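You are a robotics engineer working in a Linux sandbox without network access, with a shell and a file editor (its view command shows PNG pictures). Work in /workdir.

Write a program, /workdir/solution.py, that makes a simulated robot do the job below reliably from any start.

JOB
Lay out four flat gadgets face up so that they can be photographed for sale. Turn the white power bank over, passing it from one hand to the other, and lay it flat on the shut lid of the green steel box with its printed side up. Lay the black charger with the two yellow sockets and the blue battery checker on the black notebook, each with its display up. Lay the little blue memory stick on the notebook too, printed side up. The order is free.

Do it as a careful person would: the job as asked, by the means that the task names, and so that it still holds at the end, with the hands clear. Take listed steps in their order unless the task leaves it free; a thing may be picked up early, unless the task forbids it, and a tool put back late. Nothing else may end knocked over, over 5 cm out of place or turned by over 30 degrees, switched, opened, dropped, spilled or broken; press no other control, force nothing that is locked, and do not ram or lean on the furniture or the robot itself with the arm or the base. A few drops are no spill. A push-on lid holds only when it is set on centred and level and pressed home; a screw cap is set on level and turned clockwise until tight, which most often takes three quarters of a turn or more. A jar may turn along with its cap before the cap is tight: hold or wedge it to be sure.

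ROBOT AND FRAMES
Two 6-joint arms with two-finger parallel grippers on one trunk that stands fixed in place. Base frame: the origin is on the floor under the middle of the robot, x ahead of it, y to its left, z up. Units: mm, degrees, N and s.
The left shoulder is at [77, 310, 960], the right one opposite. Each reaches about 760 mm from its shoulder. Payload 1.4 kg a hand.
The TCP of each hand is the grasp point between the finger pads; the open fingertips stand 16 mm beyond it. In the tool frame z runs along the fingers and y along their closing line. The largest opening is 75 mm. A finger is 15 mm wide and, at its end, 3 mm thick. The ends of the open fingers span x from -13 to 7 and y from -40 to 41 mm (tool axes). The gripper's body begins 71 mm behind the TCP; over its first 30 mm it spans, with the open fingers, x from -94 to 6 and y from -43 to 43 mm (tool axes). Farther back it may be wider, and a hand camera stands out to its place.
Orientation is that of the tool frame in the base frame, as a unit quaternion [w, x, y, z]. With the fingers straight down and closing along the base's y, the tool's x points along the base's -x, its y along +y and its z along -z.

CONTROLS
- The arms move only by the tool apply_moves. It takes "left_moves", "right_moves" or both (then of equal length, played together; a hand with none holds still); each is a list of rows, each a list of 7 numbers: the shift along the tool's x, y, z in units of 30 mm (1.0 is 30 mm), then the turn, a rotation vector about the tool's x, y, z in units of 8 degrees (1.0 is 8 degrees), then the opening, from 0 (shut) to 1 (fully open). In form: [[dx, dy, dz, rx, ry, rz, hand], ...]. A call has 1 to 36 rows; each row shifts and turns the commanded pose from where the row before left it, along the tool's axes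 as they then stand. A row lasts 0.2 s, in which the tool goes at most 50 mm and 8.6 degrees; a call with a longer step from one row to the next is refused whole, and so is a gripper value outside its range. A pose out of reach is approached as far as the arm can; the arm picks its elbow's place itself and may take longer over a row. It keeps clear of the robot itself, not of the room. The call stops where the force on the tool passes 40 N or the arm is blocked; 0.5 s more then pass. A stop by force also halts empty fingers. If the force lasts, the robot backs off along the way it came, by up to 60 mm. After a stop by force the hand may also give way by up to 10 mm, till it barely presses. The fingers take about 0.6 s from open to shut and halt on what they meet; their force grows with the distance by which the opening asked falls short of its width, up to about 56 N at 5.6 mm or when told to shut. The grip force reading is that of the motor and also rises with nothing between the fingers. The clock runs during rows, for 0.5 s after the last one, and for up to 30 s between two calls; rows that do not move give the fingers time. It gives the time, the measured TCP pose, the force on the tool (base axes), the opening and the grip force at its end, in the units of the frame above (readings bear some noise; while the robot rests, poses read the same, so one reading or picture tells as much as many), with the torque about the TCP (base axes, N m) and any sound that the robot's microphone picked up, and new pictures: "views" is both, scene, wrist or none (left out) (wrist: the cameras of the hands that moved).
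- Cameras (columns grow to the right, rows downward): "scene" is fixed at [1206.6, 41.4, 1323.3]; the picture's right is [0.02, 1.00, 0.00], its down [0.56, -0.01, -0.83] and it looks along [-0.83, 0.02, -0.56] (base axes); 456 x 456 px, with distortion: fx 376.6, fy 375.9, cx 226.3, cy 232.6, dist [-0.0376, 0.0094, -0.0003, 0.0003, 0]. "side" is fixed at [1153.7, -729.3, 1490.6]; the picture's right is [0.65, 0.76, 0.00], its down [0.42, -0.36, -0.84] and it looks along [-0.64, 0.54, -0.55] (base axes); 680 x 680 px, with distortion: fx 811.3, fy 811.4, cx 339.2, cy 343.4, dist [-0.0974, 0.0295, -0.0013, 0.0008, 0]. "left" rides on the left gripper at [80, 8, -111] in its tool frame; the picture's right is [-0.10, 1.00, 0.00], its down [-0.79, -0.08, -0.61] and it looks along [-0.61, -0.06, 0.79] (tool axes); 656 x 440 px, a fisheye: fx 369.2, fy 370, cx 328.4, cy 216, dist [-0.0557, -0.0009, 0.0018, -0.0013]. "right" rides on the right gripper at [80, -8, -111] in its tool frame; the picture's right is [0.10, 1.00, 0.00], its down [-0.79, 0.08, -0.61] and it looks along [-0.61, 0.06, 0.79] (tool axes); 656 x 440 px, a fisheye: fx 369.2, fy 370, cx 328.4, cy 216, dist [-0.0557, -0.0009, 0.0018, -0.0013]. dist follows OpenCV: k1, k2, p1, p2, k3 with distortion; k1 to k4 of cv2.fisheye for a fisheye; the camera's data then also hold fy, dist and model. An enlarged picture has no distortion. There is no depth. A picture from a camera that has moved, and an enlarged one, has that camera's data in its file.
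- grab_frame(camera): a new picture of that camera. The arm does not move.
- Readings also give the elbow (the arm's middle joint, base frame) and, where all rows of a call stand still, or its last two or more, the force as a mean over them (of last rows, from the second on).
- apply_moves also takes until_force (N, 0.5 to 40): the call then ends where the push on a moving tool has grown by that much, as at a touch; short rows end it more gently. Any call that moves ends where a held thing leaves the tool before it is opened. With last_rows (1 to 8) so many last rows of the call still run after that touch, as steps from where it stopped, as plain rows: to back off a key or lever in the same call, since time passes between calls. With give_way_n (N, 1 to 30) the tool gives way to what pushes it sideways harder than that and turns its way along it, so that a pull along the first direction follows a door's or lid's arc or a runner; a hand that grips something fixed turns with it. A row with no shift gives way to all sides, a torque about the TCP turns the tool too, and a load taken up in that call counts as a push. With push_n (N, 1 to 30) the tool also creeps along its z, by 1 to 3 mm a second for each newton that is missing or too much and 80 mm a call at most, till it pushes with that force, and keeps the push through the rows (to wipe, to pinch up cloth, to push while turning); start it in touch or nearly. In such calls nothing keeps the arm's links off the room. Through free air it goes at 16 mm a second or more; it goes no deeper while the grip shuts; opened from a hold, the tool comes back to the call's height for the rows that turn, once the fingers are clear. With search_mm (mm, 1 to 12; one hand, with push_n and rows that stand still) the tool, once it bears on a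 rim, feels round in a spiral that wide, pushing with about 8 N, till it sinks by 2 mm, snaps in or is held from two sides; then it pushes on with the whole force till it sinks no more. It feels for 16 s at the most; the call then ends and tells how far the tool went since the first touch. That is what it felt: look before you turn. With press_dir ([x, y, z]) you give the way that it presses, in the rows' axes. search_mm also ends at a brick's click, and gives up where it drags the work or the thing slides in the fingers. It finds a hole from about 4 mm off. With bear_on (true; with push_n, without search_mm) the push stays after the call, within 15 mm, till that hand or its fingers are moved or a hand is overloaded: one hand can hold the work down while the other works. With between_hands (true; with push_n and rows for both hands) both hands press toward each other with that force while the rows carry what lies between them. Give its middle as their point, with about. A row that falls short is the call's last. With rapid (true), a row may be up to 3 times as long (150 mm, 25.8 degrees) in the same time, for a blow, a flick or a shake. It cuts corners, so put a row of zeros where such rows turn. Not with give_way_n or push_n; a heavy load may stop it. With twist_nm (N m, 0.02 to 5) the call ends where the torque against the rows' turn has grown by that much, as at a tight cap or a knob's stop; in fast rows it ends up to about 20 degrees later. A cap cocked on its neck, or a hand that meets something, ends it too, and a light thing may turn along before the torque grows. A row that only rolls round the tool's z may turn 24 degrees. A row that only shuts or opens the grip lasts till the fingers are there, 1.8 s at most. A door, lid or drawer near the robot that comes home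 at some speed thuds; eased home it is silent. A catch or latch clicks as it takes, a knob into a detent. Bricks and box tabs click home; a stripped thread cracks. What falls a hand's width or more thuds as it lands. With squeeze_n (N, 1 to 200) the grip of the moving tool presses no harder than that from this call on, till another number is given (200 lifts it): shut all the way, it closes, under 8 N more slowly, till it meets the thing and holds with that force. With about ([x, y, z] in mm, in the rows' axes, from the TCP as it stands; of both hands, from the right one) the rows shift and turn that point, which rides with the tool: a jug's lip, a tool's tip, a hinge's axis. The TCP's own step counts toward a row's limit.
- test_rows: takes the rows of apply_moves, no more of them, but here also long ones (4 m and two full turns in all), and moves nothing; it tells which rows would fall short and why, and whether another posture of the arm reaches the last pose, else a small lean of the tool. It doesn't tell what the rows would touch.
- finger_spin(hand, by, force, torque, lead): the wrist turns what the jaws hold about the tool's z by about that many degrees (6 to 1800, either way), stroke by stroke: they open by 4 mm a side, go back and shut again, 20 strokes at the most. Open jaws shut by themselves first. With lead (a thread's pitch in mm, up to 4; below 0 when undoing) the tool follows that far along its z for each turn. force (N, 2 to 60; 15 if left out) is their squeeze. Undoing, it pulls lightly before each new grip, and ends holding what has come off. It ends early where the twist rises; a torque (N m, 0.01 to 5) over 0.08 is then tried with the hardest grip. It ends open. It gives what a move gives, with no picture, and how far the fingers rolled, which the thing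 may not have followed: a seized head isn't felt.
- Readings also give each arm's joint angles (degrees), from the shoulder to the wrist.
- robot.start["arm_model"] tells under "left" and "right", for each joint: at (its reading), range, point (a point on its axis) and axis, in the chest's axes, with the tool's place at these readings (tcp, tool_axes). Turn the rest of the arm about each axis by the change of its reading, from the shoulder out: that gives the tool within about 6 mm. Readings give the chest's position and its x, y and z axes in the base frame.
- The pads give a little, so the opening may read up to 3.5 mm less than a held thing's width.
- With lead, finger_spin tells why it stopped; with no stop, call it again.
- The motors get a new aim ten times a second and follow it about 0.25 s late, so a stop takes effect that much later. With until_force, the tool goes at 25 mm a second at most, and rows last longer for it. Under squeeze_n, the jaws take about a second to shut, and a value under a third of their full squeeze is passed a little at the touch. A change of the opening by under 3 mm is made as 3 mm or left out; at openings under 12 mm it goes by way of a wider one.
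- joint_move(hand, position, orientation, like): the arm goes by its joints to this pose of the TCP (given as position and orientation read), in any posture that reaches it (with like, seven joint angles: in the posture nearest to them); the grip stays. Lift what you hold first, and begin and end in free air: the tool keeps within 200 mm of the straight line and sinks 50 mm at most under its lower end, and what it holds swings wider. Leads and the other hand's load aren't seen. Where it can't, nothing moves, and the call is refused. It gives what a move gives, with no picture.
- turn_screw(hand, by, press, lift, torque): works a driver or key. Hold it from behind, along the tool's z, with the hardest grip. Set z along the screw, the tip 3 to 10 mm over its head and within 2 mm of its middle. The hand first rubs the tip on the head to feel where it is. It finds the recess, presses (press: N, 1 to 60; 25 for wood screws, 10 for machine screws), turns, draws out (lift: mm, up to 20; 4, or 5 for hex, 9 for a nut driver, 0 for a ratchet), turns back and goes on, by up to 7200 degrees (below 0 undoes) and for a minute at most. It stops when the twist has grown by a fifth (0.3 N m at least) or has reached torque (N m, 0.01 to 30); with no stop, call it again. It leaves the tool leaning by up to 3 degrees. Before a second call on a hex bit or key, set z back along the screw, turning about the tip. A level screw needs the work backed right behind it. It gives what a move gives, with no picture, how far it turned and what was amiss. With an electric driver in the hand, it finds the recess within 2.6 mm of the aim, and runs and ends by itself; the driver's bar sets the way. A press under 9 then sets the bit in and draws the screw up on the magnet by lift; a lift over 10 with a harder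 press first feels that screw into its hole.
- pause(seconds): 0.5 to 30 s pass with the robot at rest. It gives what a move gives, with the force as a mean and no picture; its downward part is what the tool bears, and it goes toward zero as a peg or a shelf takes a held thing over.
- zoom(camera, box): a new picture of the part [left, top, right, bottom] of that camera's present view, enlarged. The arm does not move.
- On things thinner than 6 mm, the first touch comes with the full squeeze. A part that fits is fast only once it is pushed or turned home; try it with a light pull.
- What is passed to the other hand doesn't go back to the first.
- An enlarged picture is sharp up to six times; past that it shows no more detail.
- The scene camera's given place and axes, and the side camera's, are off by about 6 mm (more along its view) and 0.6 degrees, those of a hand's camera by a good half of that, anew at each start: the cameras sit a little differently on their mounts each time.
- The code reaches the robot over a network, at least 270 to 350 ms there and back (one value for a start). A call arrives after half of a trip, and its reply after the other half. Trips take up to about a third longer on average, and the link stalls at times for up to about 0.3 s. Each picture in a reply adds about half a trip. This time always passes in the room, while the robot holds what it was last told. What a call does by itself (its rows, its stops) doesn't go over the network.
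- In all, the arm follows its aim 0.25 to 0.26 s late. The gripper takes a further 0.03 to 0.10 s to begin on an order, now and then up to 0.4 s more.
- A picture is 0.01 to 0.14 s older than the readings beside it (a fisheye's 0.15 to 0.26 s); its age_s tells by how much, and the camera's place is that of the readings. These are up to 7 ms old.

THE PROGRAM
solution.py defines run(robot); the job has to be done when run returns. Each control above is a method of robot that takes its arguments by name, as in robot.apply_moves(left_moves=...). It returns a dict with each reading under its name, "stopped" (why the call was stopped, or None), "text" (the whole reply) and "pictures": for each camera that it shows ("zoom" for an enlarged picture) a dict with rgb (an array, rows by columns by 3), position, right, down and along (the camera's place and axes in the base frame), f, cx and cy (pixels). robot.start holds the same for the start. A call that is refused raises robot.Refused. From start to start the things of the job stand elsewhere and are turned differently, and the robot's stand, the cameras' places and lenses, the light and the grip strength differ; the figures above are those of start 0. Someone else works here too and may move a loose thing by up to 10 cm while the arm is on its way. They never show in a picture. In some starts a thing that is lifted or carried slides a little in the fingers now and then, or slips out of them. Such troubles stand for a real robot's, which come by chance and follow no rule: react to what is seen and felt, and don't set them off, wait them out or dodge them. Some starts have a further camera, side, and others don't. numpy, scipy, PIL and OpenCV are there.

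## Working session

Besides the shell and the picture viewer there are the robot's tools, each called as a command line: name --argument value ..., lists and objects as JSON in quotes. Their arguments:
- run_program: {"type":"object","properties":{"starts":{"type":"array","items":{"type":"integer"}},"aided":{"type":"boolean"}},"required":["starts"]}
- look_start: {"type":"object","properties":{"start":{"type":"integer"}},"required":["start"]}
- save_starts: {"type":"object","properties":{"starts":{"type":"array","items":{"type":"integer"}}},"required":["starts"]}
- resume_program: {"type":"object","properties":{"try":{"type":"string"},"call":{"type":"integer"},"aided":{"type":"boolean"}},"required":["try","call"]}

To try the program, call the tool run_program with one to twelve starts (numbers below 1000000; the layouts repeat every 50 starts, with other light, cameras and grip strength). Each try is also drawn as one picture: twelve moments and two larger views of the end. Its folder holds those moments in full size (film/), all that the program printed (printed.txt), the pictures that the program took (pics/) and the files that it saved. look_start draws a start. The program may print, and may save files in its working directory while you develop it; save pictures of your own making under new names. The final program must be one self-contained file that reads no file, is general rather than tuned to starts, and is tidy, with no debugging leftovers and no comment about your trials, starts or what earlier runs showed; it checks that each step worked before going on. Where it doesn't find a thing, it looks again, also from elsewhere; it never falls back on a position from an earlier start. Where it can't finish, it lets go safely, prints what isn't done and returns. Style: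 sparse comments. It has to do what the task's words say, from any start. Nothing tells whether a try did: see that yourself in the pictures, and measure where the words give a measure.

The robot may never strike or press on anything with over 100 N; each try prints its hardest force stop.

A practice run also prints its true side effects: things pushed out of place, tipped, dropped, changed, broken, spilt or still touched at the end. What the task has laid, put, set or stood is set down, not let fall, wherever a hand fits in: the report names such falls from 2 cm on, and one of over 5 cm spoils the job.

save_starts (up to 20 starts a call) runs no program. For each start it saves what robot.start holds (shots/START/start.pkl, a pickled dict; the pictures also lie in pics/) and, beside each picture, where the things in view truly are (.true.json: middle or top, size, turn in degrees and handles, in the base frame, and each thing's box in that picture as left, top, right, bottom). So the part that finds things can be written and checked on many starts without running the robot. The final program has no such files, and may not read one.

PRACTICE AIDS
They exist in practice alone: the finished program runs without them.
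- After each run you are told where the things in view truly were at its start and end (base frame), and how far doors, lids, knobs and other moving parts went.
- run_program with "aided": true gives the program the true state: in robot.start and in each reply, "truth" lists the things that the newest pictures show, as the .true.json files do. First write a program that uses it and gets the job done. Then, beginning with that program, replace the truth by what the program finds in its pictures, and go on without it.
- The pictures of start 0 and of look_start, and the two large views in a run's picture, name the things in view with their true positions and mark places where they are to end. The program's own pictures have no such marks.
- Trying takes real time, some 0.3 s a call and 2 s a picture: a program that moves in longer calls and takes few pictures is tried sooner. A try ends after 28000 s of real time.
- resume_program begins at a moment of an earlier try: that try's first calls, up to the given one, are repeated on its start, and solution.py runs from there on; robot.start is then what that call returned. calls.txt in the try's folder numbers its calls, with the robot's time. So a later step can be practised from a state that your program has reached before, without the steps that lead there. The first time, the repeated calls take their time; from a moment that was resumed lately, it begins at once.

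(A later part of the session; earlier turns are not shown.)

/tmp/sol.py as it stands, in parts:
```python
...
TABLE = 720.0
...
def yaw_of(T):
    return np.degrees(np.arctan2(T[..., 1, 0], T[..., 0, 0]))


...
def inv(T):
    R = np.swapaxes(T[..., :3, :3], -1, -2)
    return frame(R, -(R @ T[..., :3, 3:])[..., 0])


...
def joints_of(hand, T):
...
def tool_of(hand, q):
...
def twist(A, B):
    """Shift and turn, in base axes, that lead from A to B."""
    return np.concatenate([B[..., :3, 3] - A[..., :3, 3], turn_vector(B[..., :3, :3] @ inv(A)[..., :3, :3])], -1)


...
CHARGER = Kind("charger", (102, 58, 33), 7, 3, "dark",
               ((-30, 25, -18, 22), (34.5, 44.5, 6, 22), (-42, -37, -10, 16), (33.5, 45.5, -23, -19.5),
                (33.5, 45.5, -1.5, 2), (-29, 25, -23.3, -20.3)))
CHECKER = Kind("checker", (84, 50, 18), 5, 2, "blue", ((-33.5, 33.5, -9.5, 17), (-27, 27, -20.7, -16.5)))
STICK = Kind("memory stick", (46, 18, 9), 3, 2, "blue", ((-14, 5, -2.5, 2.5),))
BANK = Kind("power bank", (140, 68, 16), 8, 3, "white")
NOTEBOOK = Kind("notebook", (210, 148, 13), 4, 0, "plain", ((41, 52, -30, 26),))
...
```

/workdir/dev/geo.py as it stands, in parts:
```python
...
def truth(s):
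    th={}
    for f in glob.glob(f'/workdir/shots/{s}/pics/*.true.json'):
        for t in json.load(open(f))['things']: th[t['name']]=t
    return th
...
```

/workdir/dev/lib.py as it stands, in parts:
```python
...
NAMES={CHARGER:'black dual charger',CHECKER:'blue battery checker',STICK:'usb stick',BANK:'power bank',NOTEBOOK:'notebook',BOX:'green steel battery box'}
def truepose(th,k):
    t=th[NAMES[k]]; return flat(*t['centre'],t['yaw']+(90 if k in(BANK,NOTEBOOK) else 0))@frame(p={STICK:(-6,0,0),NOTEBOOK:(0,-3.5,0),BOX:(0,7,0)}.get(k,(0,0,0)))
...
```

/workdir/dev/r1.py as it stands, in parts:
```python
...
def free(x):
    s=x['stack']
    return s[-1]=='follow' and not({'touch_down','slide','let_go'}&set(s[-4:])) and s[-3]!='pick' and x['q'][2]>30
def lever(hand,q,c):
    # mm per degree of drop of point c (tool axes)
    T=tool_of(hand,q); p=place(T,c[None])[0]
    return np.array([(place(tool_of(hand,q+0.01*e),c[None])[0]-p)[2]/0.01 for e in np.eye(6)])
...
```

```bash
cd /workdir/dev && cat > r2.py <<'E'
exec(open('r1.py').read().split("F=[x")[0])
FR=np.array([.2,.45,.33,.28,.3,.24])
for run in ('011_start58','011_start67'):
  for x in R:
    if x['run']==run and x['hand']=='right' and x['stack'][-1]=='follow':
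        q=x['q']; ex=x['cmd']-FR*x['drag']
        print(x['n'],'F' if free(x) else ' ',q.round(0),twist(tool_of('right',ex),tool_of('right',q)).round(1),(ex-q),x['load'] and x['load'][0][:6],x['stack'][-3])
E
python3 r2.py | cut -c1-200 | head -120
```

```text
1 F [ -0. -22. 122.  71.  -0.  -1.] [-0.2 -1.7  0.2 -0.1 -0.1  0.2] [ 0.38  0.15 -0.05  0.01  0.06  0.56] None park
13 F [ 49.  26. 119.  17. -18.  37.] [ 1.2  1.4 -0.1  0.2 -0.2 -0. ] [ 0.01 -0.14  0.12  0.31 -0.02 -0.04] None approach
18 F [ 49.  23. 117.  23. -18.  36.] [-1.2  0.4 -3.9 -0.5  0.4  0.3] [-0.2  -0.82  0.26 -0.04  0.03  0.09] None recover
19 F [  1. -21. 121.  75.  -1.  -0.] [ 0.2  0.   2.4 -0.2 -0.2  0. ] [-0.15  0.15  0.47 -0.39  0.17 -0.11] None park
31 F [ 41.  18. 132.  10. -12.  24.] [-1.5 -0.6 -0.7 -0.2  0.4  0.3] [-0.03 -0.09  0.   -0.29 -0.16  0.22] None approach
33 F [ 40.  27. 130.   3. -12.  23.] [-0.9 -0.8 -0.9 -0.3  0.2 -0.1] [-0.03 -0.15  0.04 -0.25  0.12 -0.14] None go
35   [ 40.  31. 130.  -3. -12.  23.] [-0.4 -1.4 -1.1 -0.  -0.2  0.1] [ 0.08 -0.04 -0.46  0.64  0.08  0.21] None pick
37 F [ 39.  28. 130.   2. -11.  23.] [-1.3 -1.5 -4.1 -0.3  0.6  0.2] [ 0.14 -0.79  0.1   0.05 -0.26  0.3 ] checke go
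38   [14. 83. 18. 58.  1. -3.] [-6.8 -0.6 -7.3 -0.6  1.8 -0.2] [-0.16 -1.73  2.25 -2.35  0.29 -0.28] checke lay
41   [13. 84. 20. 54.  1. -3.] [-2.3 -0.9 -3.  -0.3  1.   0.3] [ 0.04 -2.76  5.15 -3.4  -0.12  0.33] checke go
42   [13. 80. 26. 49.  1. -3.] [ 0.2 -1.  -3.2 -0.1  0.   0.1] [ 0.09 -0.25 -0.2   0.4  -0.02  0.17] checke trim
43   [13. 83. 24. 52.  1. -3.] [ -7.3  -2.3 -11.7  -0.5   2.1   0. ] [ 0.05 -2.03  1.91 -2.04 -0.03  0.05] checke trim
44   [13. 81. 23. 51.  1. -3.] [-2.9 -1.1 -4.6 -0.3  1.  -0. ] [ 0.02 -1.73  2.73 -2.09  0.07  0.03] checke trim
45   [13. 79. 29. 48.  1. -3.] [-3.8 -1.8 -6.9 -0.3  0.8 -0.1] [ 0.05  0.25 -1.89  0.81  0.11  0.02] checke trim
46   [13. 81. 27. 48.  1. -3.] [-1.7 -1.5  1.8 -0.1  0.7  0.3] [ 0.14 -0.54  1.67 -1.82 -0.23  0.4 ] checke touch_down
48   [13. 81. 14. 59.  1. -3.] [ 9.9  1.2 22.8  0.8 -3.   0.2] [ 0.17  1.77  0.86  0.43 -0.27  0.27] None let_go
49 F [  1. -18. 121.  74.  -1.  -0.] [-5.5 -1.5 -2.6  0.1  0.9 -0. ] [ 0.47  0.39 -0.96 -0.34 -0.12  0.46] None park
59 F [-17.  27. 116.  21.   3.  -9.] [ 1.6 -0.3  1.3 -0.  -0.2  0.4] [-0.02  0.06  0.26 -0.09 -0.12  0.33] None approach
61 F [-19.  34. 117.  12.   3. -10.] [-0.7 -0.7  0.1  0.  -0.   0.1] [ 0.15  0.1  -0.15  0.07 -0.09  0.21] None go
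63   [-19.  37. 118.   9.   2. -10.] [-1.1 -0.8  1.  -0.1  0.1  0.1] [ 0.1   0.25 -0.11 -0.24  0.09  0.27] None pick
65 F [-19.  33. 117.  13.   2. -10.] [ 0.2 -2.2 -0.2 -0.4 -0.  -0.3] [ 0.17 -0.09  0.07  0.16  0.34  0.  ] memory go
66 F [21. 75. 31. 57. -2.  3.] [ 1.6  2.9  6.1  0.  -0.9  0.2] [-0.31  0.98 -0.69  0.57  0.32 -0.03] memory lay
69 F [20. 75. 35. 53. -2.  3.] [ 0.7  0.1  5.7  0.1 -0.2 -0.2] [ 0.02  0.62  0.03 -0.38  0.02 -0.17] memory go
70 F [20. 76. 34. 53. -1.  3.] [0.5 0.1 2.1 0.1 0.  0.1] [ 0.03 -0.18  0.84 -0.66 -0.11  0.11] memory trim
71   [20. 75. 37. 51. -2.  3.] [ 0.8 -1.2  7.2  0.1 -0.3 -0. ] [ 0.15  1.22 -0.85 -0.01 -0.06  0.11] memory touch_down
73   [20. 74. 30. 59. -2.  3.] [-1.4 -2.2 -4.8 -0.3  0.6  0.1] [ 0.15 -0.7   0.39 -0.38 -0.03  0.26] None let_go
74 F [  1. -19. 121.  74.  -1.   0.] [-2.3 -0.4 -1.3 -0.3  0.3  0.1] [-0.16  0.28 -0.51 -0.05  0.28 -0.06] None park
83   [-14.  13. 128.  42.   0.  90.] [-1.4 -0.   0.8  0.1 -0.1 -0.1] [ 0.17  0.43 -0.37  0.01 -0.15  0.07] None approach
85 F [-14.  22. 130.  30.  -0.  89.] [-1.  -0.5  0.3 -0.1 -0.3  0.2] [ 0.12  0.4  -0.51  0.42  0.05  0.29] None go
87   [-14.  24. 130.  29.  -0.  88.] [-1.2 -0.9 15.3  0.2  0.   0.1] [ 0.33  3.01  0.4  -3.5  -0.14  0.41] None touch_down
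88   [-13.  27. 125.  33.   1.  89.] [-5.6  1.9 16.7  1.5  1.2  0.5] [ 0.52  2.64  0.73 -4.86 -1.1   1.08] None slide
89   [-13.  28. 124.  34.   0.  89.] [-11.1   3.6  17.1   1.6   2.2   0.6] [ 0.35  2.85  0.29 -5.62 -0.96  1.03] None slide
90   [-14.  29. 122.  36.   0.  88.] [-16.    5.4  17.8   1.9   3.4   0.7] [ 0.27  2.78  0.32 -6.81 -1.01  1.12] None slide
91   [-13.  26. 126.  32.  -0.  89.] [-3.5  1.4 -0.4  0.6  0.8  0.3] [ 0.08 -0.25  0.09 -0.78 -0.34  0.44] None slide
92   [-13.  20. 125.  39.  -0.  90.] [-1.3  0.8 -1.2  0.1  0.2  0. ] [-0.05 -0.11 -0.24  0.14 -0.09 -0.01] None slide
93 F [  1. -19. 121.  74.  -1.  -0.] [-1.  -0.5  0.1 -0.2  0.   0.2] [-0.03  0.21 -0.12 -0.11  0.15  0.21] None park
102   [-12.  16. 123.  44.  -1.  92.] [-1.   0.2 -0.3 -0.   0.2  0. ] [-0.03 -0.02 -0.05 -0.14  0.06 -0.01] None approach
104 F [-12.  24. 127.  32.  -1.  91.] [-0.4 -0.1 -0.1  0.   0.   0. ] [ 0.05  0.01 -0.06  0.02 -0.03  0.07] None go
106   [-13.  26. 127.  30.   0.  90.] [-0.2  0.8 15.3  0.9 -0.3  0.2] [ 0.39  2.77  0.41 -3.12 -0.95  0.65] None touch_down
107   [-14.  24. 132.  25.   1.  90.] [17.8  0.1 15.3  0.9 -3.7 -0.1] [ 0.15  2.41  1.27 -0.28 -1.73  0.07] None slide
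108   [-14.  21. 136.  20.   2.  90.] [33.6 -0.6 15.5  0.7 -7.  -0.4] [-0.17  2.21  1.67  2.77 -2.38 -0.56] None slide
109   [-15.  19. 139.  16.   2.  90.] [44.  -1.3 15.2  0.6 -9.4 -0.7] [-0.33  2.03  1.71  5.2  -2.96 -1.12] None slide
110   [-13.  24. 130.  30.  -0.  90.] [ 0.9  1.2 -0.5  0.4 -0.1  0.2] [-0.02 -0.31  0.19  0.08 -0.43  0.25] None slide
111   [-13.  19. 127.  38.  -0.  91.] [ 0.8  1.8 -1.6  0.5  0.2  0.3] [-0.14 -0.61  0.28  0.07 -0.41  0.21] None slide
112 F [  1. -19. 121.  74.  -1.   0.] [-0.9  1.1 -1.5 -0.2  0.2  0.2] [-0.51 -0.01 -0.37  0.13  0.19 -0.27] None park
121   [-13.  15. 124.  43.  -0.  91.] [ 2.8 -0.9 -0.8 -0.1 -0.5  0.3] [ 0.05 -0.28  0.18  0.62 -0.01  0.33] None approach
123 F [-13.  24. 128.  32.  -0.  91.] [ 1.6 -0.3 -0.   0.  -0.1 -0.1] [ 0.02 -0.21  0.32 -0.06 -0.06 -0.08] None go
125   [-13.  26. 128.  30.  -0.  91.] [ 1.8 -0.6 15.4  0.2 -0.1 -0.1] [ 0.16  2.62  0.96 -3.53 -0.21  0.09] None touch_down
126   [-10.  25. 129.  28.  -1.  94.] [ 8.3 -6.2 15.3 -0.4 -1.7 -0.1] [ 0.87  2.73  0.99 -1.93  0.17  0.74] None slide
127   [ -9.  24. 131.  26.  -1.  95.] [15.9 -8.  15.2 -0.9 -3.1 -0.3] [ 0.91  2.61  1.38 -0.74  0.42  0.63] None slide
128   [ -9.  23. 133.  23.  -1.  95.] [22.6 -9.7 15.4 -1.4 -4.7 -0.2] [0.91 2.72 1.41 0.75 0.7  0.65] None slide
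129   [ -9.  26. 127.  30.  -1.  95.] [ 2.3 -2.1 -0.4 -0.5 -0.6 -0.1] [ 0.09  0.04 -0.06  0.69  0.44 -0.02] None slide
130   [ -9.  20. 125.  38.  -1.  94.] [-1.  -1.7 -2.8 -0.3  0.4  0.4] [ 0.13 -0.54  0.03  0.22  0.42  0.51] None slide
131 F [  1. -20. 121.  74.  -1.  -0.] [ 0.1 -0.2  0.6 -0.1 -0.2  0.2] [-0.11  0.18  0.03  0.    0.14  0.12] None park
140   [ -9.  16. 123.  45.  -0.  95.] [ 1.2  2.1  1.3  0.1 -0.1  0.4] [-0.39  0.03  0.31 -0.24 -0.12  0.06] None approach
142 F [ -9.  25. 127.  32.  -0.  94.] [-0.2 -0.6 -0.7  0.1  0.3  0.1] [ 0.16 -0.31  0.25 -0.21 -0.03  0.29] None go
144   [ -9.  26. 127.  30.   0.  94.] [-0.3  0.5 15.3  0.5  0.1  0.2] [ 0.21  2.7   0.62 -3.45 -0.5   0.4 ] None touch_down
145   [-10.  24. 132.  25.   1.  93.] [18.1 -0.7 15.1  0.9 -3.7 -0.3] [ 0.38  2.35  1.31 -0.18 -1.5   0.09] None slide
146   [-10.  21. 136.  20.   1.  93.] [34.1 -1.6 15.2  0.5 -7.  -0.6] [ 0.13  2.13  1.77  2.89 -1.79 -0.45] None slide
147   [-10.  25. 128.  30.   0.  94.] [ 1.1  1.1 -1.1  0.5 -0.3  0.3] [ 0.05 -0.3  -0.    0.51 -0.5   0.37] None slide
148   [-10.  20. 126.  38.  -0.  94.] [ 0.7  1.1 -1.8  0.4  0.   0.3] [ 0.01 -0.54  0.13  0.31 -0.41  0.32] None slide
149 F [  0. -20. 121.  74.  -1.  -1.] [-1.3 -2.1  0.4 -0.3 -0.3  0.2] [ 0.35  0.61 -0.27 -0.    0.23  0.58] None park
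158   [ -9.  16. 124.  44.  -0.  94.] [ 0.5  0.5 -0.7  0.2 -0.5  0.4] [ 0.04  0.08 -0.33  0.67 -0.24  0.5 ] None approach
160 F [ -9.  25. 127.  32.  -1.  95.] [ 0.3  0.5 -0.1 -0.2  0.1 -0.2] [-0.24 -0.01  0.04 -0.05  0.2  -0.48] None go
162   [ -9.  26. 127.  30.  -0.  95.] [ 0.7 -0.3 15.4  0.   0.  -0.1] [ 0.05  2.73  0.76 -3.51 -0.02  0.  ] None touch_down
163   [-10.  24. 131.  25.   1.  94.] [19.  -2.2 15.3  0.7 -3.8 -0.1] [ 0.55  2.29  1.56 -0.26 -1.3   0.48] None slide
164   [-10.  21. 136.  19.   1.  94.] [34.9 -3.  15.2  0.2 -7.2 -0.2] [ 0.2   2.15  1.82  3.09 -1.42  0.03] None slide
165   [ -9.  25. 128.  30.  -0.  94.] [ 1.   1.4 -1.   0.4 -0.4  0.3] [-0.02 -0.2  -0.14  0.64 -0.48  0.34] None slide
166   [ -9.  20. 126.  38.  -0.  94.] [ 0.9  1.7 -2.   0.5 -0.   0.3] [-0.09 -0.59  0.13  0.38 -0.46  0.28] None slide
167 F [  0. -20. 122.  73.  -1.  -1.] [ 0.1 -1.2 -2.1 -0.3 -0.1  0.2] [ 0.09  0.1  -0.54  0.55  0.25  0.31] None park
176   [ -9.  16. 124.  44.  -0.  95.] [ 1.5  0.5 -0.4  0.1 -0.5  0.4] [-0.02  0.02 -0.14  0.64 -0.19  0.4 ] None approach
178 F [ -9.  25. 127.  32.  -0.  94.] [-0.3  0.3 -1.9  0.2 -0.1  0.2] [ 0.05 -0.28 -0.22  0.55 -0.17  0.23] None go
180   [ -9.  26. 127.  30.  -0.  93.] [-0.3  0.4 15.2  0.4  0.1  0.3] [ 0.15  2.62  0.73 -3.57 -0.37  0.5 ] None touch_down
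181   [-10.  24. 132.  25.   1.  93.] [17.9 -1.2 15.2  0.7 -3.7 -0.1] [ 0.38  2.4   1.35 -0.27 -1.3   0.27] None slide
182   [-11.  22. 135.  20.   1.  93.] [34.3 -2.7 15.3  0.6 -6.8 -0.4] [ 0.37  1.91  2.17  2.44 -1.84 -0.02] None slide
183   [-10.  25. 128.  29.   0.  93.] [ 1.9  0.4 -1.1  0.5 -0.7  0.1] [ 0.17 -0.17 -0.22  0.99 -0.54  0.34] None slide
184   [-10.  20. 126.  38.  -0.  93.] [ 0.6 -0.4 -2.9  0.1  0.2  0.2] [ 0.08 -0.77  0.24  0.3  -0.02  0.24] None slide
185 F [  0. -20. 122.  73.  -1.  -0.] [-0.7 -1.  -3.3 -0.3  0.1  0.1] [ 0.04  0.07 -0.82  0.62  0.26  0.13] None park
194   [ -9.  16. 124.  44.  -0.  94.] [-0.6  0.3 -0.6  0.2 -0.1  0.4] [ 0.08  0.04 -0.26  0.31 -0.2   0.53] None approach
196 F [ -9.  25. 127.  32.  -0.  95.] [ 0.4 -0.5 -1.4  0.1  0.3  0. ] [ 0.1  -0.52  0.37 -0.14 -0.02  0.13] None go
198   [-10.  26. 127.  30.  -0.  94.] [ 0.3 -0.6 15.4  0.5  0.1  0.4] [ 0.37  2.56  0.92 -3.67 -0.43  0.77] None touch_down
199   [-10.  24. 132.  25.   1.  94.] [18.7 -1.9 15.1  0.6 -3.8  0.1] [ 0.48  2.3   1.47 -0.17 -1.26  0.6 ] None slide
200   [-10.  21. 136.  19.   1.  94.] [34.8 -2.3 15.5  0.2 -7.1 -0.2] [ 0.04  2.2   1.85  2.95 -1.45 -0.12] None slide
201   [-10.  25. 128.  30.  -0.  94.] [ 0.8  0.1 -0.8  0.3 -0.1  0.2] [ 0.16 -0.28  0.1   0.26 -0.34  0.39] None slide
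202   [-10.  20. 126.  38.  -0.  94.] [ 1.1  0.4 -2.8  0.2  0.1  0.3] [-0.   -0.78  0.25  0.39 -0.18  0.32] None slide
203 F [  1. -20. 121.  74.  -1.  -0.] [-0.4 -0.5 -1.5 -0.3 -0.1  0.1] [-0.08  0.21 -0.47  0.37  0.26  0.01] None park
212   [ -9.  16. 123.  44.  -0.  95.] [ 3.2  0.4  0.9  0.1 -0.5  0.3] [-0.07 -0.11  0.38  0.25 -0.18  0.26] None approach
214 F [ -9.  25. 127.  32.  -0.  95.] [-0.5  0.6 -0.9  0.   0.1  0.1] [-0.09 -0.15 -0.07  0.1  -0.03  0.01] None go
216   [ -9.  26. 127.  30.   0.  94.] [ 0.6  0.4 15.5  0.6 -0.   0.1] [ 0.23  2.66  0.74 -3.44 -0.57  0.34] None touch_down
217   [-10.  24. 131.  25.   1.  93.] [18.9 -0.5 15.2  0.7 -3.4 -0.1] [ 0.17  2.13  1.82 -0.69 -1.23  0.13] None slide
218   [-10.  21. 136.  20.   1.  93.] [34.6 -1.4 15.2  0.5 -7.  -0.3] [ 0.05  2.06  1.92  2.82 -1.78 -0.27] None slide
219   [-10.  26. 128.  30.   0.  93.] [ 1.4  0.6 -1.   0.6 -0.1  0.2] [ 0.17 -0.49  0.33  0.13 -0.54  0.41] None slide
220   [-10.  20. 126.  38.   0.  93.] [ 0.9  0.1 -2.5  0.5  0.1  0.2] [ 0.22 -0.75  0.22  0.37 -0.46  0.46] None slide
221 F [ -0. -20. 122.  74.  -1.  -1.] [-0.2 -2.9 -2.1 -0.2  0.   0.4] [ 0.67  0.06 -0.51  0.46  0.07  1.09] None park
230   [-10.  16. 124.  44.  -0.  94.] [-0.5 -0.9 -0.8  0.1 -0.   0.5] [ 0.27 -0.11 -0.11  0.26 -0.1   0.74] None approach
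232 F [ -9.  25. 127.  32.  -0.  95.] [-1.1 -0.7 -1.   0.1  0.   0.2] [ 0.25 -0.11 -0.21  0.26 -0.11  0.48] None go
234   [ -9.  26. 127.  30.  -0.  94.] [ 0.5 -1.2 15.6  0.2 -0.1  0.2] [ 0.33  2.75  0.74 -3.46 -0.16  0.56] None touch_down
235   [-10.  23. 132.  25.   1.  94.] [18.4 -2.7 15.3  0.3 -3.8 -0.1] [ 0.48  2.47  1.36 -0.16 -0.98  0.45] None slide
236   [-10.  21. 136.  19.   1.  94.] [34.5 -3.  15.3 -0.1 -7.2 -0.3] [ 0.05  2.3   1.69  3.07 -1.17 -0.25] None slide
237   [-10.  25. 129.  30.  -0.  94.] [-1.2  1.3 -1.   0.2 -0.   0.4] [-0.08 -0.08 -0.29  0.34 -0.22  0.31] None slide
238   [-10.  19. 126.  38.  -0.  94.] [-0.9  1.3 -2.2  0.1  0.2  0.6] [-0.19 -0.42 -0.08  0.25 -0.05  0.37] None slide
239 F [  0. -20. 122.  73.  -1.  -1.] [-0.2 -2.1 -2.2 -0.2 -0.1  0.4] [ 0.44  0.17 -0.59  0.54  0.09  0.85] None park
248   [ -9.  16. 124.  44.  -0.  94.] [-0.2 -0.3 -1.   0.2 -0.1  0.6] [ 0.18 -0.15 -0.12  0.36 -0.18  0.76] None approach
250 F [ -9.  25. 127.  32.  -0.  95.] [-0.1  0.5 -1.  -0.   0.2  0.4] [-0.11 -0.33  0.2  -0.07  0.05  0.29] None go
252   [ -9.  26. 127.  30.  -0.  94.] [ 0.9  0.9 15.4  0.4  0.   0. ] [ 0.02  2.61  0.85 -3.57 -0.38  0.09] None touch_down
253   [-10.  24. 132.  24.   1.  93.] [19.2 -0.4 15.4  0.9 -4.1 -0.1] [ 0.37  2.46  1.19  0.24 -1.61  0.36] None slide
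254   [-11.  21. 136.  19.   2.  93.] [34.8 -1.8 15.4  0.6 -7.5 -0.3] [ 0.28  2.28  1.49  3.51 -1.99 -0.03] None slide
255   [-10.  25. 129.  30.  -0.  94.] [ 0.4  0.8 -1.2  0.4 -0.4  0.2] [ 0.1  -0.13 -0.3   0.74 -0.45  0.28] None slide
256   [ -9.  20. 126.  38.  -0.  94.] [-0.4  1.2 -3.7  0.4  0.1  0.2] [-0.02 -0.67 -0.25  0.77 -0.35  0.25] None slide
257 F [  0. -19. 121.  74.  -1.  -1.] [-0.2 -2.  -0.7 -0.2  0.2 -0.1] [ 0.39 -0.18 -0.06  0.01  0.22  0.34] None park
266   [ -9.  16. 124.  44.  -0.  95.] [-0.7  1.  -1.6  0.3  0.   0.2] [-0.03 -0.17 -0.28  0.39 -0.25  0.23] None approach
268 F [ -9.  25. 127.  32.  -0.  94.] [-0.6  0.6 -1.2 -0.   0.2  0.3] [-0.13 -0.25 -0.    0.09  0.06  0.18] None go
270   [ -9.  26. 127.  30.   0.  94.] [ 1.2 -0.2 15.5  0.6 -0.   0.3] [ 0.34  2.54  0.96 -3.55 -0.58  0.68] None touch_down
271   [-10.  24. 132.  25.   1.  94.] [19.4 -1.4 15.4  0.9 -3.7 -0.1] [ 0.48  2.19  1.73 -0.43 -1.48  0.39] None slide
272   [-10.  21. 136.  19.   2.  94.] [35.7 -1.9 15.4  0.7 -7.2 -0.4] [ 0.23  1.99  2.04  2.92 -1.94 -0.15] None slide
273   [ -9.  25. 128.  30.  -0.  94.] [ 0.7  1.6 -0.6  0.3 -0.1  0.2] [-0.13 -0.2   0.04  0.22 -0.35  0.04] None slide
274   [ -9.  20. 126.  38.  -0.  94.] [-0.4  1.4 -3.   0.2  0.1  0.3] [-0.16 -0.56 -0.16  0.56 -0.17  0.18] None slide
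1 F [  1. -21. 122.  71.  -0.   1.] [ 0.9  1.8  0.9  0.   0.  -0.1] [-0.53 -0.23  0.34 -0.12  0.07 -0.59] None park
39 F [ 40.  28. 113.  40.   2. -63.] [-0.1  0.1 -0.1  0.5 -0.  -0.1] [ 0.15  0.29 -0.41  0.46 -0.34  0.1 ] None approach
41 F [ 38.  33. 112.  36.   2. -65.] [ 0.  -0.3  0.1 -0.2  0.1 -0.1] [-0.   -0.16  0.27 -0.36  0.09 -0.07] None go
```

```bash
cd /workdir/dev && cat > r3.py <<'E'
exec(open('r1.py').read().split("F=[x")[0])
def free2(x):
    s=x['stack']
    return s[-1]=='follow' and not({'touch_down','slide','let_go','recover'}&set(s[-4:])) and s[-3]!='pick' and joints_of(x['hand'],tool_of(x['hand'],x['cmd']))[2]>19
F=[x for x in R if free2(x)]
names=['memory stick','checker','charger','power bank']
H=[x['hand'] for x in F]; C=np.array([x['cmd'] for x in F]); Q=np.array([x['q'] for x in F]); D=np.array([x['drag'] for x in F])
LT=np.array([lever(x['hand'],x['q'],np.array([-44,0,-166.])) for x in F])
LL=np.array([lever(x['hand'],x['q'],inv(x['load'][1])[:3,3]) if x['load'] else np.zeros(6) for x in F])
M=np.array([[bool(x['load']) and x['load'][0]==n for n in names] for x in F],float)
def res(p):
    fr=np.tile(p[:6],(len(F),1)); fr[:,1]+=p[6]*np.abs(LT[:,1]); fr[:,2]+=p[7]*np.abs(LT[:,2])
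    m=M@np.r_[0.004,p[8:11]]; c=np.array([1,1,1,p[11],p[12],p[12]])
    q=C-fr*D-m[:,None]*LL*c-p[13:16]@np.eye(6)[1:4]*0-np.c_[np.zeros(len(F)),LT[:,1:3]*p[13:15],np.zeros((len(F),3))]
    return twist(tool_of('left',q),tool_of('left',Q))*[1,1,1,4,4,4]
p0=np.r_[.2,.3,.3,.28,.3,.24,0.03,0,.04,.07,.1,8,8,0,0,0]
r=least_squares(lambda p:np.r_[res(p).ravel(),p[15]],p0,loss='soft_l1',f_scale=1.5); print(r.x.round(3).tolist())
E=res(r.x)/[1,1,1,4,4,4]; p1=np.r_[.12,.48,.22,.26,.28,.22,np.zeros(5),8,8,0,0,0]; E0=res(p1)/[1,1,1,4,4,4]
for n,sel in [('none',M.sum(1)==0)]+[(n,M[:,i]>0) for i,n in enumerate(names)]:
    print(n,sel.sum(),np.sqrt((E[sel]**2).mean(0)),np.sqrt((E0[sel]**2).mean(0)))
E
python3 r3.py
```

```text
[0.18, 0.02, 0.327, 0.269, 0.291, 0.218, 0.09, 0.01, 0.029, 0.081, 0.089, 7.144, 5.698, 0.001, 0.016, 0.0]
none 197 [1.3  1.21 2.36 0.19 0.25 0.18] [1.45 1.3  2.67 0.19 0.3  0.18]
memory stick 13 [1.1  1.24 3.09 0.2  0.4  0.13] [1.68 1.52 4.69 0.24 0.55 0.12]
checker 48 [1.73 0.84 2.86 0.18 0.43 0.15] [3.1  1.86 5.09 0.46 0.82 0.18]
charger 15 [5.51 1.93 7.72 0.57 1.35 0.17] [7.08 2.89 9.78 0.64 1.81 0.2 ]
power bank 27 [1.31 1.72 2.58 0.24 0.38 0.25] [5.86 3.65 9.28 0.91 1.92 0.37]
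```

```bash
cd /workdir/dev && cat geo.py | head -40; cat p1.py; cat > t9.py <<'E'
from lib import *
for s in range(30):
    try: th=truth(s)
    except Exception as e: print(s,'no'); continue
    out=[]
    for k in (BANK,CHECKER,CHARGER,STICK,NOTEBOOK):
        if NAMES[k] not in th: out.append(k.name+' missing'); continue
        T=truepose(th,k); out.append(f"{k.name.split()[-1][:4]} {T[0,3]:.0f},{T[1,3]:.0f},{T[2,3]-TABLE-k.size[2]/2:.0f},{yaw_of(T):.0f}")
    print(s,' | '.join(out))
E
python3 t9.py
```

```text
import numpy as np, cv2, json, glob, pickle
from scipy.spatial.transform import Rotation as Rot
def camR(p): 
    M=np.array([p['right'],p['down'],p['along']],float).T
    u,s,vt=np.linalg.svd(M); return u@vt
def proj_c(p,X):
    X=np.asarray(X,float); fy=p.get('fy',p['f']); d=p.get('dist')
    x,y,z=X[...,0],X[...,1],X[...,2]
    if p.get('model')=='fisheye':
        r=np.hypot(x,y)+1e-12; t=np.arctan2(r,z); t2=t*t
        td=t*(1+t2*(d[0]+t2*(d[1]+t2*(d[2]+t2*d[3]))))
        a,b=x/r*td,y/r*td
    else:
        a,b=x/z,y/z
        if d is not None and np.any(d):
            r2=a*a+b*b; k=1+r2*(d[0]+r2*(d[1]+r2*d[4]))
            a,b=a*k+2*d[2]*a*b+d[3]*(r2+2*a*a), b*k+d[2]*(r2+2*b*b)+2*d[3]*a*b
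    return np.stack([p['cx']+p['f']*a,p['cy']+fy*b],-1)
def proj(p,X,R=None,t=None):
    R=camR(p) if R is None else R; t=np.array(p['position']) if t is None else t
    return proj_c(p,(np.asarray(X,float)-t)@R)
def corners(t):
    s=np.array(t['size'])/2; c=np.array([[i,j,k] for i in(-1,1) for j in(-1,1) for k in(-1,1)])*s
    return Rot.from_euler('z',t['yaw'],degrees=True).apply(c)+t['centre']
def truth(s):
    th={}
    for f in glob.glob(f'/workdir/shots/{s}/pics/*.true.json'):
        for t in json.load(open(f))['things']: th[t['name']]=t
    return th
def start(s): return pickle.load(open(f'/workdir/shots/{s}/start.pkl','rb'))
def load(path):
    p=json.load(open(path+'.json')); p['rgb']=cv2.imread(path+'.png')[...,::-1].copy()
    for k in('position','right','down','along'): p[k]=np.array(p[k])
    return p
def ortho(p,x0,x1,y0,y1,res,z=720,R=None,t=None):
    X,Y=np.meshgrid(np.arange(x0,x1,res),np.arange(y0,y1,res),indexing='ij')
    uv=proj(p,np.stack([X,Y,np.full_like(X,z)],-1),R,t).astype(np.float32)
    return cv2.remap(p['rgb'],uv[...,0],uv[...,1],cv2.INTER_CUBIC)
def save(n,im): cv2.imwrite('/workdir/v/'+n+'.png',im[...,::-1] if im.ndim==3 else im)
from lib import *
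def mkworld(s):
    p,cam=survey(s); v=View(p,cam,WORK_LOW-[60,0],WORK_HIGH,1.); j=Job.__new__(Job); j.world=World()
    for k in (BOX, NOTEBOOK, BANK, CHECKER, CHARGER, STICK): j.note(v,k,None)
    j.world.map_clutter(v); return j.world,v
def topmap(w):
    im=np.zeros(w.clutter[0][1].shape+(3,),np.uint8)
    for i,(t,n) in enumerate(w.clutter): im[n>500]=(50+60*i,)*3
    im=cv2.resize(im,None,fx=3,fy=3,interpolation=cv2.INTER_NEAREST); im[int(w.edge-WORK_LOW[0])]=(0,255,0)
    for k,T in w.poses.items(): poly(im,k,T,(255,255,255))
    return im
def poly(im,k,T,c): cv2.polylines(im,[cv2.convexHull((corners_of(k,T)[:,:2]-WORK_LOW)[:,::-1].astype(np.int32))],True,c,2)
def hand(im,T,wd,c):
    b=hand_balls(wd)
    for P,r in zip(place(T,b[:,:3]),b[:,3]):
        if r<11 or r==28: cv2.circle(im,tuple((P[:2]-WORK_LOW)[::-1].astype(int).tolist()),int(r),c,1)
def tilt_of(G): return np.degrees(np.arctan2(G[:2,2]@-G[:2,0]/np.linalg.norm(G[:2,0]),-G[2,2]))
if __name__=='__main__':
  ims=[]
  for s in SS:
    t0=time.time(); w,v=mkworld(s); im=topmap(w); out='%d %.1fs n=%d edge %d'%(s,time.time()-t0,len(w.poses),w.edge); t0=time.time()
    for it in range(8):
        rem=[k for k in GADGETS if not w.lies_on(k,NOTEBOOK)]
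        if not rem: break
        pl=plan_gadget(w,rem)
        if pl is None:
            k=rem[0]; g,own=grasps_of(k); sl=plan_slide(w,k,list(SIDE),lambda P:np.min([w.pick_cost(h,k,P[:,None],g)+own for h in SIDE],(0,2)))
            if sl is None: out+=' | STUCK'; break
            out+=' | slide %s %s %s'%(k.name[:3],sl[0][0],sl[2][:2]); w.poses[k]=shifted(w.poses[k],sl[2]); continue
        out+=' | %s %s t%.0f c%.1f%s'%(pl.kind.name[:3],pl.hand[0],tilt_of(pl.grasp),pl.cost,'' if pl.support else ' RELAY')
        hand(im,w.poses[pl.kind]@pl.grasp,GRIPS[pl.kind][0],(255,255,0)); w.poses[pl.kind]=pl.target; poly(im,pl.kind,pl.target,(0,255,255) if pl.support else (255,0,255))
    along,tilt,az=grid((-21,),(10,20,27,34),(0,180)).T; g,own=grasp_on(BANK,along,tilt,az),((tilt-22)/15)**2
    c=(w.pick_cost('right',BANK,w.poses[BANK],g)+own).min(); sl=plan_slide(w,BANK,['right'],lambda P:3*(w.pick_cost('right',BANK,P[:,None],g)+own).min(1))
    if sl: out+=' | bank %.1f %s t%.0f'%(c,sl[2][:2],tilt_of(sl[1])); w.poses[BANK]=shifted(w.poses[BANK],sl[2]); poly(im,BANK,w.poses[BANK],(255,0,0)); hand(im,sl[1],34,(255,100,100))
    else: out+=' | bank %.1f NOSLIDE'%c
    m=plan_pass(w,BANK,grasp_on(BANK,-21,20),TURNED@grasp_on(BANK,20,25))
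    print(out,m[:3,3],Rotation.from_matrix(m[:3,:3]).as_euler('ZYX',degrees=True).round(),'%.1fs'%(time.time()-t0)); ims.append(cv2.resize(im[:620],None,fx=.5,fy=.5,interpolation=cv2.INTER_AREA))
  save('a',sheet(ims,3))
0 bank 479,92,0,177 | chec 376,11,0,127 | char 397,-281,-0,29 | stic 502,-290,-0,-22 | note 583,-83,-0,-8
1 bank 429,142,0,177 | chec 298,55,0,121 | char 366,-285,-0,40 | stic 391,-102,-0,104 | note 659,-11,-0,-15
2 bank 379,92,0,177 | chec 263,-33,0,-123 | char 305,-196,-0,160 | stic 377,-380,-0,150 | note 594,-62,-0,89
3 bank 429,142,0,177 | chec 385,-64,0,-104 | char 353,-165,-0,167 | stic 502,-326,-0,-87 | note 577,-13,-0,-177
4 bank 429,92,0,177 | chec 309,-1,0,-129 | char 318,-269,-0,61 | stic 413,-363,-0,-155 | note 587,-99,-0,172
5 bank 379,42,0,177 | chec 291,-136,0,16 | char 257,-255,-0,-48 | stic 395,-326,-0,95 | note 477,-108,-0,9
6 bank 429,92,0,177 | chec 345,-81,0,20 | char 367,-241,-0,-58 | stic 473,-390,-0,-24 | note 579,-83,-0,83
7 bank 430,43,0,177 | chec 321,-12,0,57 | char 318,-284,-0,-170 | stic 460,-334,-0,165 | note 582,-136,-0,90
8 bank 429,42,0,177 | chec 326,-34,0,8 | char 332,-327,-0,-90 | stic 410,-418,-0,-8 | note 658,-124,-0,16
9 bank 429,92,0,177 | chec 370,12,0,169 | char 312,-221,-0,-80 | stic 474,-398,-0,-25 | note 553,-88,-0,6
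10 bank 379,142,0,177 | chec 249,-127,0,-90 | char 251,-269,-0,171 | stic 372,-289,-0,4 | note 485,-16,-0,-6
11 bank 431,155,0,165 | chec 346,92,0,-119 | char 307,-224,-0,-167 | stic 431,-302,-0,-124 | note 604,-19,-0,98
12 bank 389,52,0,162 | chec 306,5,0,159 | char 263,-273,-0,142 | stic 392,-262,-0,-178 | note 515,-125,-0,20
13 bank 429,142,0,177 | chec 445,68,0,175 | char 309,-210,-0,-109 | stic 449,-272,-0,-146 | note 600,-58,-0,180
14 bank 429,92,0,177 | chec 341,21,0,-117 | char 335,-170,-0,141 | stic 379,-320,-0,-176 | note 540,-124,-0,0
15 bank 374,153,9,174 | chec 292,103,0,180 | char 242,-207,-0,87 | stic 350,-196,-0,7 | note 586,-52,-0,-178
16 bank 379,42,0,177 | chec 312,-95,0,173 | char 299,-350,-0,128 | stic 404,-436,-0,95 | note 542,-100,-0,11
17 bank 475,120,0,-165 | chec 502,39,0,-46 | char 342,-118,-0,103 | stic 391,-321,-0,5 | note 590,-124,-0,0
18 bank 379,92,0,177 | chec 281,2,0,-170 | char 257,-249,-0,29 | stic 348,-389,-0,140 | note 510,-43,-0,176
19 bank 379,42,0,177 | chec 308,-80,0,-108 | char 317,-238,-0,-77 | stic 361,-339,-0,-144 | note 479,-140,-0,179
20 bank 431,54,0,-163 | chec 472,-23,0,-42 | char 307,-284,-0,158 | stic 400,-396,-0,-116 | note 540,-174,-0,0
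21 bank 430,99,0,171 | chec 345,36,0,-167 | char 346,-120,-0,-11 | stic 417,-346,-0,-179 | note 577,-75,-0,29
22 bank 429,92,0,177 | chec 363,-75,0,37 | char 320,-337,-0,-15 | stic 463,-328,-0,21 | note 575,-80,-0,4
23 bank 479,142,0,177 | chec 377,74,0,46 | char 412,-117,-0,116 | stic 452,-281,-0,-105 | note 668,-72,-0,0
24 bank 429,142,0,177 | chec 354,71,0,173 | char 355,-156,-0,-36 | stic 443,-343,-0,-76 | note 524,-3,-0,-2
25 bank 479,42,0,177 | chec 394,-63,0,168 | char 343,-178,-0,80 | stic 401,-382,-0,88 | note 638,-141,-0,-168
26 bank 479,142,0,177 | chec 424,63,0,-7 | char 482,-116,-0,-19 | stic 534,-255,-0,-45 | note 682,-28,-0,-5
27 bank 379,42,0,177 | chec 292,-179,0,-121 | char 260,-301,-0,137 | stic 391,-311,-0,130 | note 599,-152,-0,-175
28 bank 429,42,0,177 | chec 302,7,0,26 | char 317,-232,-0,-81 | stic 435,-431,-0,153 | note 567,-134,-0,-8
29 bank 479,92,0,177 | chec 430,-27,0,114 | char 362,-178,-0,56 | stic 458,-317,-0,-68 | note 626,-59,-0,161
```

```bash
cd /workdir && for r in 010_start11 010_start12 010_start15 010_start3 010_start5 011_start63 011_start67 011_start76; do echo == $r; grep -A60 "pass_over" runs/$r/log.txt | grep -E "snap|plan_pass|set_width" | cut -c1-150; done; ls runs/011_start63/pics | tail -40 | grep png | tr '\n' ' '
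```

```text
== 010_start11
 260  401.6     plan_pass(power bank, <-26.3 0.0 9.4 az-0.0 t-27.0 r0.0>, ([ 13.3  -0.  -10.1] [ 39.    0.  175.7])) -> ([400. -60. 850.] [ 87.8  23.5
 263  410.7       snap [3.8 3.2 1.9] [-1.4 -0.9 -1.2] 0.85
 265  413.8       snap [ 2.   0.3 -1.4] [-0.2  0.2 -0.1] 0.65
 267  416.9       snap [-0.  -0.1  0.1] [ 0.1 -0.1  0.1] 0.65
 269  421.6     set_width(left, 0) -> None at ([416.7 -48.3 829.9] [  58.8 -122.4  112.5]) w67.6 F[0.4 1.3 2. ]
 270  423.0     set_width(right, 75.00) -> None at ([378.7 -69.1 859.5] [ -61.2 -125.8 -109.4]) w75.0 F[-0.8 -0.7  0.5]
 281  447.3       set_width(left, 75) -> None at <437.4 308.6 812.5 az-0.0 t-24.8 r-0.2> w75.0 F[ 0.2 -0.3  0.2]
== 010_start12
 118  201.7     plan_pass(power bank, <-24.8 0.0 10.8 az-0.0 t-10.0 r0.0>, ([ 13.3  -0.  -10.1] [ 39.    0.  175.7])) -> ([440.  20. 910.] [ 89.4  11.
 121  210.9       snap [ 2.5 -0.8  2.6] [-0.4  0.2 -0.3] 0.69
 123  213.8       snap [ 0.5 -0.4 -1.2] [-0.5 -0.1 -0.4] 0.62
 125  216.6       snap [ 0.3  0.3 -0. ] [ 0.1 -0.3  0.5] 0.58
 127  221.7     set_width(left, 0) -> None at ([456.6  32.1 899.5] [ -43.8  121.1 -117.5]) w67.5 F[-1.7  1.7  2.3]
 128  223.3     set_width(right, 75.00) -> None at ([417.    9.7 913.9] [ -28.1 -125.3 -120.4]) w75.1 F[-0.5 -0.3  0.4]
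 138  245.5       set_width(left, 75) -> None at <389.7 209.0 813.3 az-0.8 t-25.6 r0.1> w75.1 F[-2.8  1.4  2.5]
== 010_start15
 118  200.0     plan_pass(power bank, <-27.8 0.0 10.1 az-0.0 t-34.0 r0.0>, ([ 13.3  -0.  -10.1] [ 39.    0.  175.7])) -> ([440. -60. 830.] [ 93.   34.
 121  209.3       snap [11.9 -2.6 -3.1] [ 2.8 -1.1  1.2] 0.77
 123  212.3       snap [ 1.3 -0.8 -2.2] [ 0.1  0.2 -0.3] 0.78
 126  216.7       snap [-0.6  0.1 -1.2] [-0.1  0.8  0.2] 0.74
 128  222.3     set_width(left, 0) -> None at ([459.7 -51.2 815.9] [-70.1 130.7 -98.1]) w67.6 F[-2.2  2.5  2.4]
 129  223.7     set_width(right, 75.00) -> None at ([415.  -74.4 841.7] [ -56.4 -120.  -111.6]) w75.0 F[-1.   0.1 -0.6]
 139  246.2       set_width(left, 75) -> None at <384.7 305.4 811.8 az-0.1 t-25.8 r0.2> w75.0 F[-1.8  0.1  3.1]
== 010_start3
 127  208.8     plan_pass(power bank, <-28.8 0.0 9.1 az-0.0 t-34.0 r0.0>, ([ 13.3  -0.  -10.1] [ 39.    0.  175.7])) -> ([400. -20. 870.] [ 87.8  23.5
 132  220.9       snap [0.1 2.  1.6] [ 0.   1.  -2.4] 0.69
 134  223.4       snap [-0.   1.5  1.6] [-0.  -0.5  0.1] 0.54
 136  225.7       snap [-0.  -0.3  0.1] [-0.  -0.4 -0.2] 0.46
 138  230.5     set_width(left, 0) -> None at ([410.   -6.3 858.4] [  56.  -125.8  112.7]) w67.5 F[-1.3  1.3  3.5]
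 139  232.1     set_width(right, 75.00) -> None at ([375.4 -30.5 884.3] [ 66.2 124.9 106.5]) w74.9 F[ 0.9  0.5 -2. ]
 149  254.6       set_width(left, 75) -> None at <431.8 320.0 814.3 az0.2 t-25.5 r0.2> w74.9 F[ 0.8 -0.5 -0.1]
== 010_start5
 105  171.8     plan_pass(power bank, <-27.6 0.0 9.7 az-0.0 t-34.0 r0.0>, ([ 13.3  -0.  -10.1] [ 39.    0.  175.7])) -> ([ 480. -100.  870.] [ 89.4  1
 109  183.1       snap [-11.1  10.2   8.6] [0.8 7.7 1.3] 0.64
 111  186.0       snap [-1.2 -0.2  0.3] [ 0.3  0.6 -0.2] 0.58
 114  190.4       snap [-0.  -1.3  0.2] [-0.   0.1 -1.5] 0.46
 116  195.4     set_width(left, 0) -> None at ([480.8 -82.5 857.6] [ -34.8  128.1 -121.1]) w67.8 F[-2.6  3.   2.7]
 117  197.1     set_width(right, 75.00) -> None at ([ 453.9 -109.7  876.8] [ 50.1 117.2 107.4]) w75.0 F[ 0.3 -0.3 -5. ]
 126  217.6       set_width(left, 75) -> None at <397.7 198.3 811.9 az-0.1 t-25.3 r0.1> w75.0 F[-1.5  1.3  1.9]
== 011_start63
 131  221.4     plan_pass(power bank, <-28.8 0.0 8.5 az-0.0 t-34.0 r0.0>, ([ 13.3  -0.  -10.1] [ 39.    0.  175.7])) -> ([440. -60. 830.] [ 93.   34.2
 134  231.0       snap [ 4. -5. -0.] [ 0.2 -1.  -1. ] 1.00
 136  234.2       snap [ 2.   0.1 -1.9] [ 0.2 -0.1 -0.2] 1.00
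 138  237.3       snap [ 0.6 -0.5 -0.6] [-0.3  0.4  0. ] 0.90
 140  242.6     set_width(left, 0) -> None at ([458.  -49.6 819.8] [ -68.8  127.1 -100.2]) w67.5 F[-2.7  1.9  2.4]
 141  244.3     set_width(right, 75.00) -> None at ([416.7 -75.4 838.9] [ -57.3 -119.8 -110.8]) w75.1 F[-1.6 -0.1 -0.9]
 153  270.3       set_width(left, 75) -> None at <419.0 302.5 813.2 az-0.1 t-25.8 r0.0> w75.1 F[-2.1  0.2  0.7]
== 011_start67
 159  252.3     plan_pass(power bank, <-28.3 0.0 9.7 az-0.0 t-27.0 r0.0>, ([ 13.3  -0.  -10.1] [ 39.    0.  175.7])) -> ([ 440. -100.  890.] [ 89.4  1
 163  262.8       snap [ 0.2 -0.3  0.2] [ 0.4 -1.7  2.1] 0.48
 165  265.7       snap [ 1.  -1.7 -2.2] [-0.2  0.2 -2.1] 0.68
 169  271.3       snap [ 0.8 -1.3  1. ] [-0.4 -0.2 -0.4] 0.63
 171  276.2     set_width(left, 0) -> None at ([453.9 -90.5 886.6] [ -44.2  121.8 -114. ]) w67.4 F[-3.3  3.1  2.4]
 172  277.8     set_width(right, 75.00) -> None at ([ 413.8 -109.9  897.6] [ 43.7 120.8 113.3]) w75.0 F[-0.9  0.1 -0.5]
 184  302.1       set_width(left, 75) -> None at <478.1 258.7 814.6 az0.1 t-26.2 r-0.3> w75.0 F[-1.4 -0.4  0.8]
== 011_start76
 131  215.3     plan_pass(power bank, <-27.1 0.0 9.8 az-0.0 t-34.0 r0.0>, ([ 13.3  -0.  -10.1] [ 39.    0.  175.7])) -> ([440. -60. 830.] [ 93.   34.2
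 134  224.7       snap [-0.1 -1.   5.4] [-0.8 -0.4 -0.6] 1.00
 136  227.7       snap [ 0.6 -0.   0.1] [-0. -0. -0.] 0.98
 139  231.9       snap [ 0.5 -0.7 -0.3] [-0.1 -0.   0. ] 0.95
 141  236.2     set_width(left, 0) -> None at ([450.1 -43.6 824.1] [ -70.3  124.6 -101.7]) w67.6 F[-2.4  2.4  1.9]
 142  237.8     set_width(right, 75.00) -> None at ([418.4 -76.7 842.5] [ -55.9 -119.7 -111.3]) w75.2 F[-1.7 -0.6  1.1]
 153  262.0       set_width(left, 75) -> None at <482.1 302.1 812.3 az0.2 t-25.4 r0.2> w75.2 F[ 0.3 -0.6  0.3]
139_zoom.png 140_zoom.png 141_zoom.png 142_zoom.png 143_zoom.png 144_zoom.png 146_right.png 150_right.png 152_right.png 160_left.png 163_left.png 165_left.png 173_zoom.png 174_left.png 186_zoom.png 187_zoom.png 188_zoom.png 189_zoom.png 190_zoom.png 191_zoom.png 
```

```bash
cd /workdir && python3 - <<'E'
import cv2,glob,numpy as np
ims=[]
for r in ('010_start5','011_start67','010_start3'):
    fs=[f for f in sorted(glob.glob(f'runs/{r}/pics/*_left.png'))]
    fs=fs[-6:]
    print(r,[f[-12:] for f in fs])
    n=[int(f[-12:-9]) for f in fs]
    # the three or so looks before the last zoom
    sel=fs[-4:-1]
    ims.append(np.hstack([cv2.resize(cv2.imread(f),None,fx=.7,fy=.7,interpolation=cv2.INTER_AREA) for f in sel]))
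cv2.imwrite('v/a.png',np.vstack(ims))
E
```

```text
010_start5 ['000_left.png', '005_left.png', '132_left.png', '134_left.png', '138_left.png', '148_left.png']
011_start67 ['028_left.png', '040_left.png', '194_left.png', '196_left.png', '201_left.png', '210_left.png']
010_start3 ['093_left.png', '103_left.png', '160_left.png', '162_left.png', '164_left.png', '173_left.png']
```

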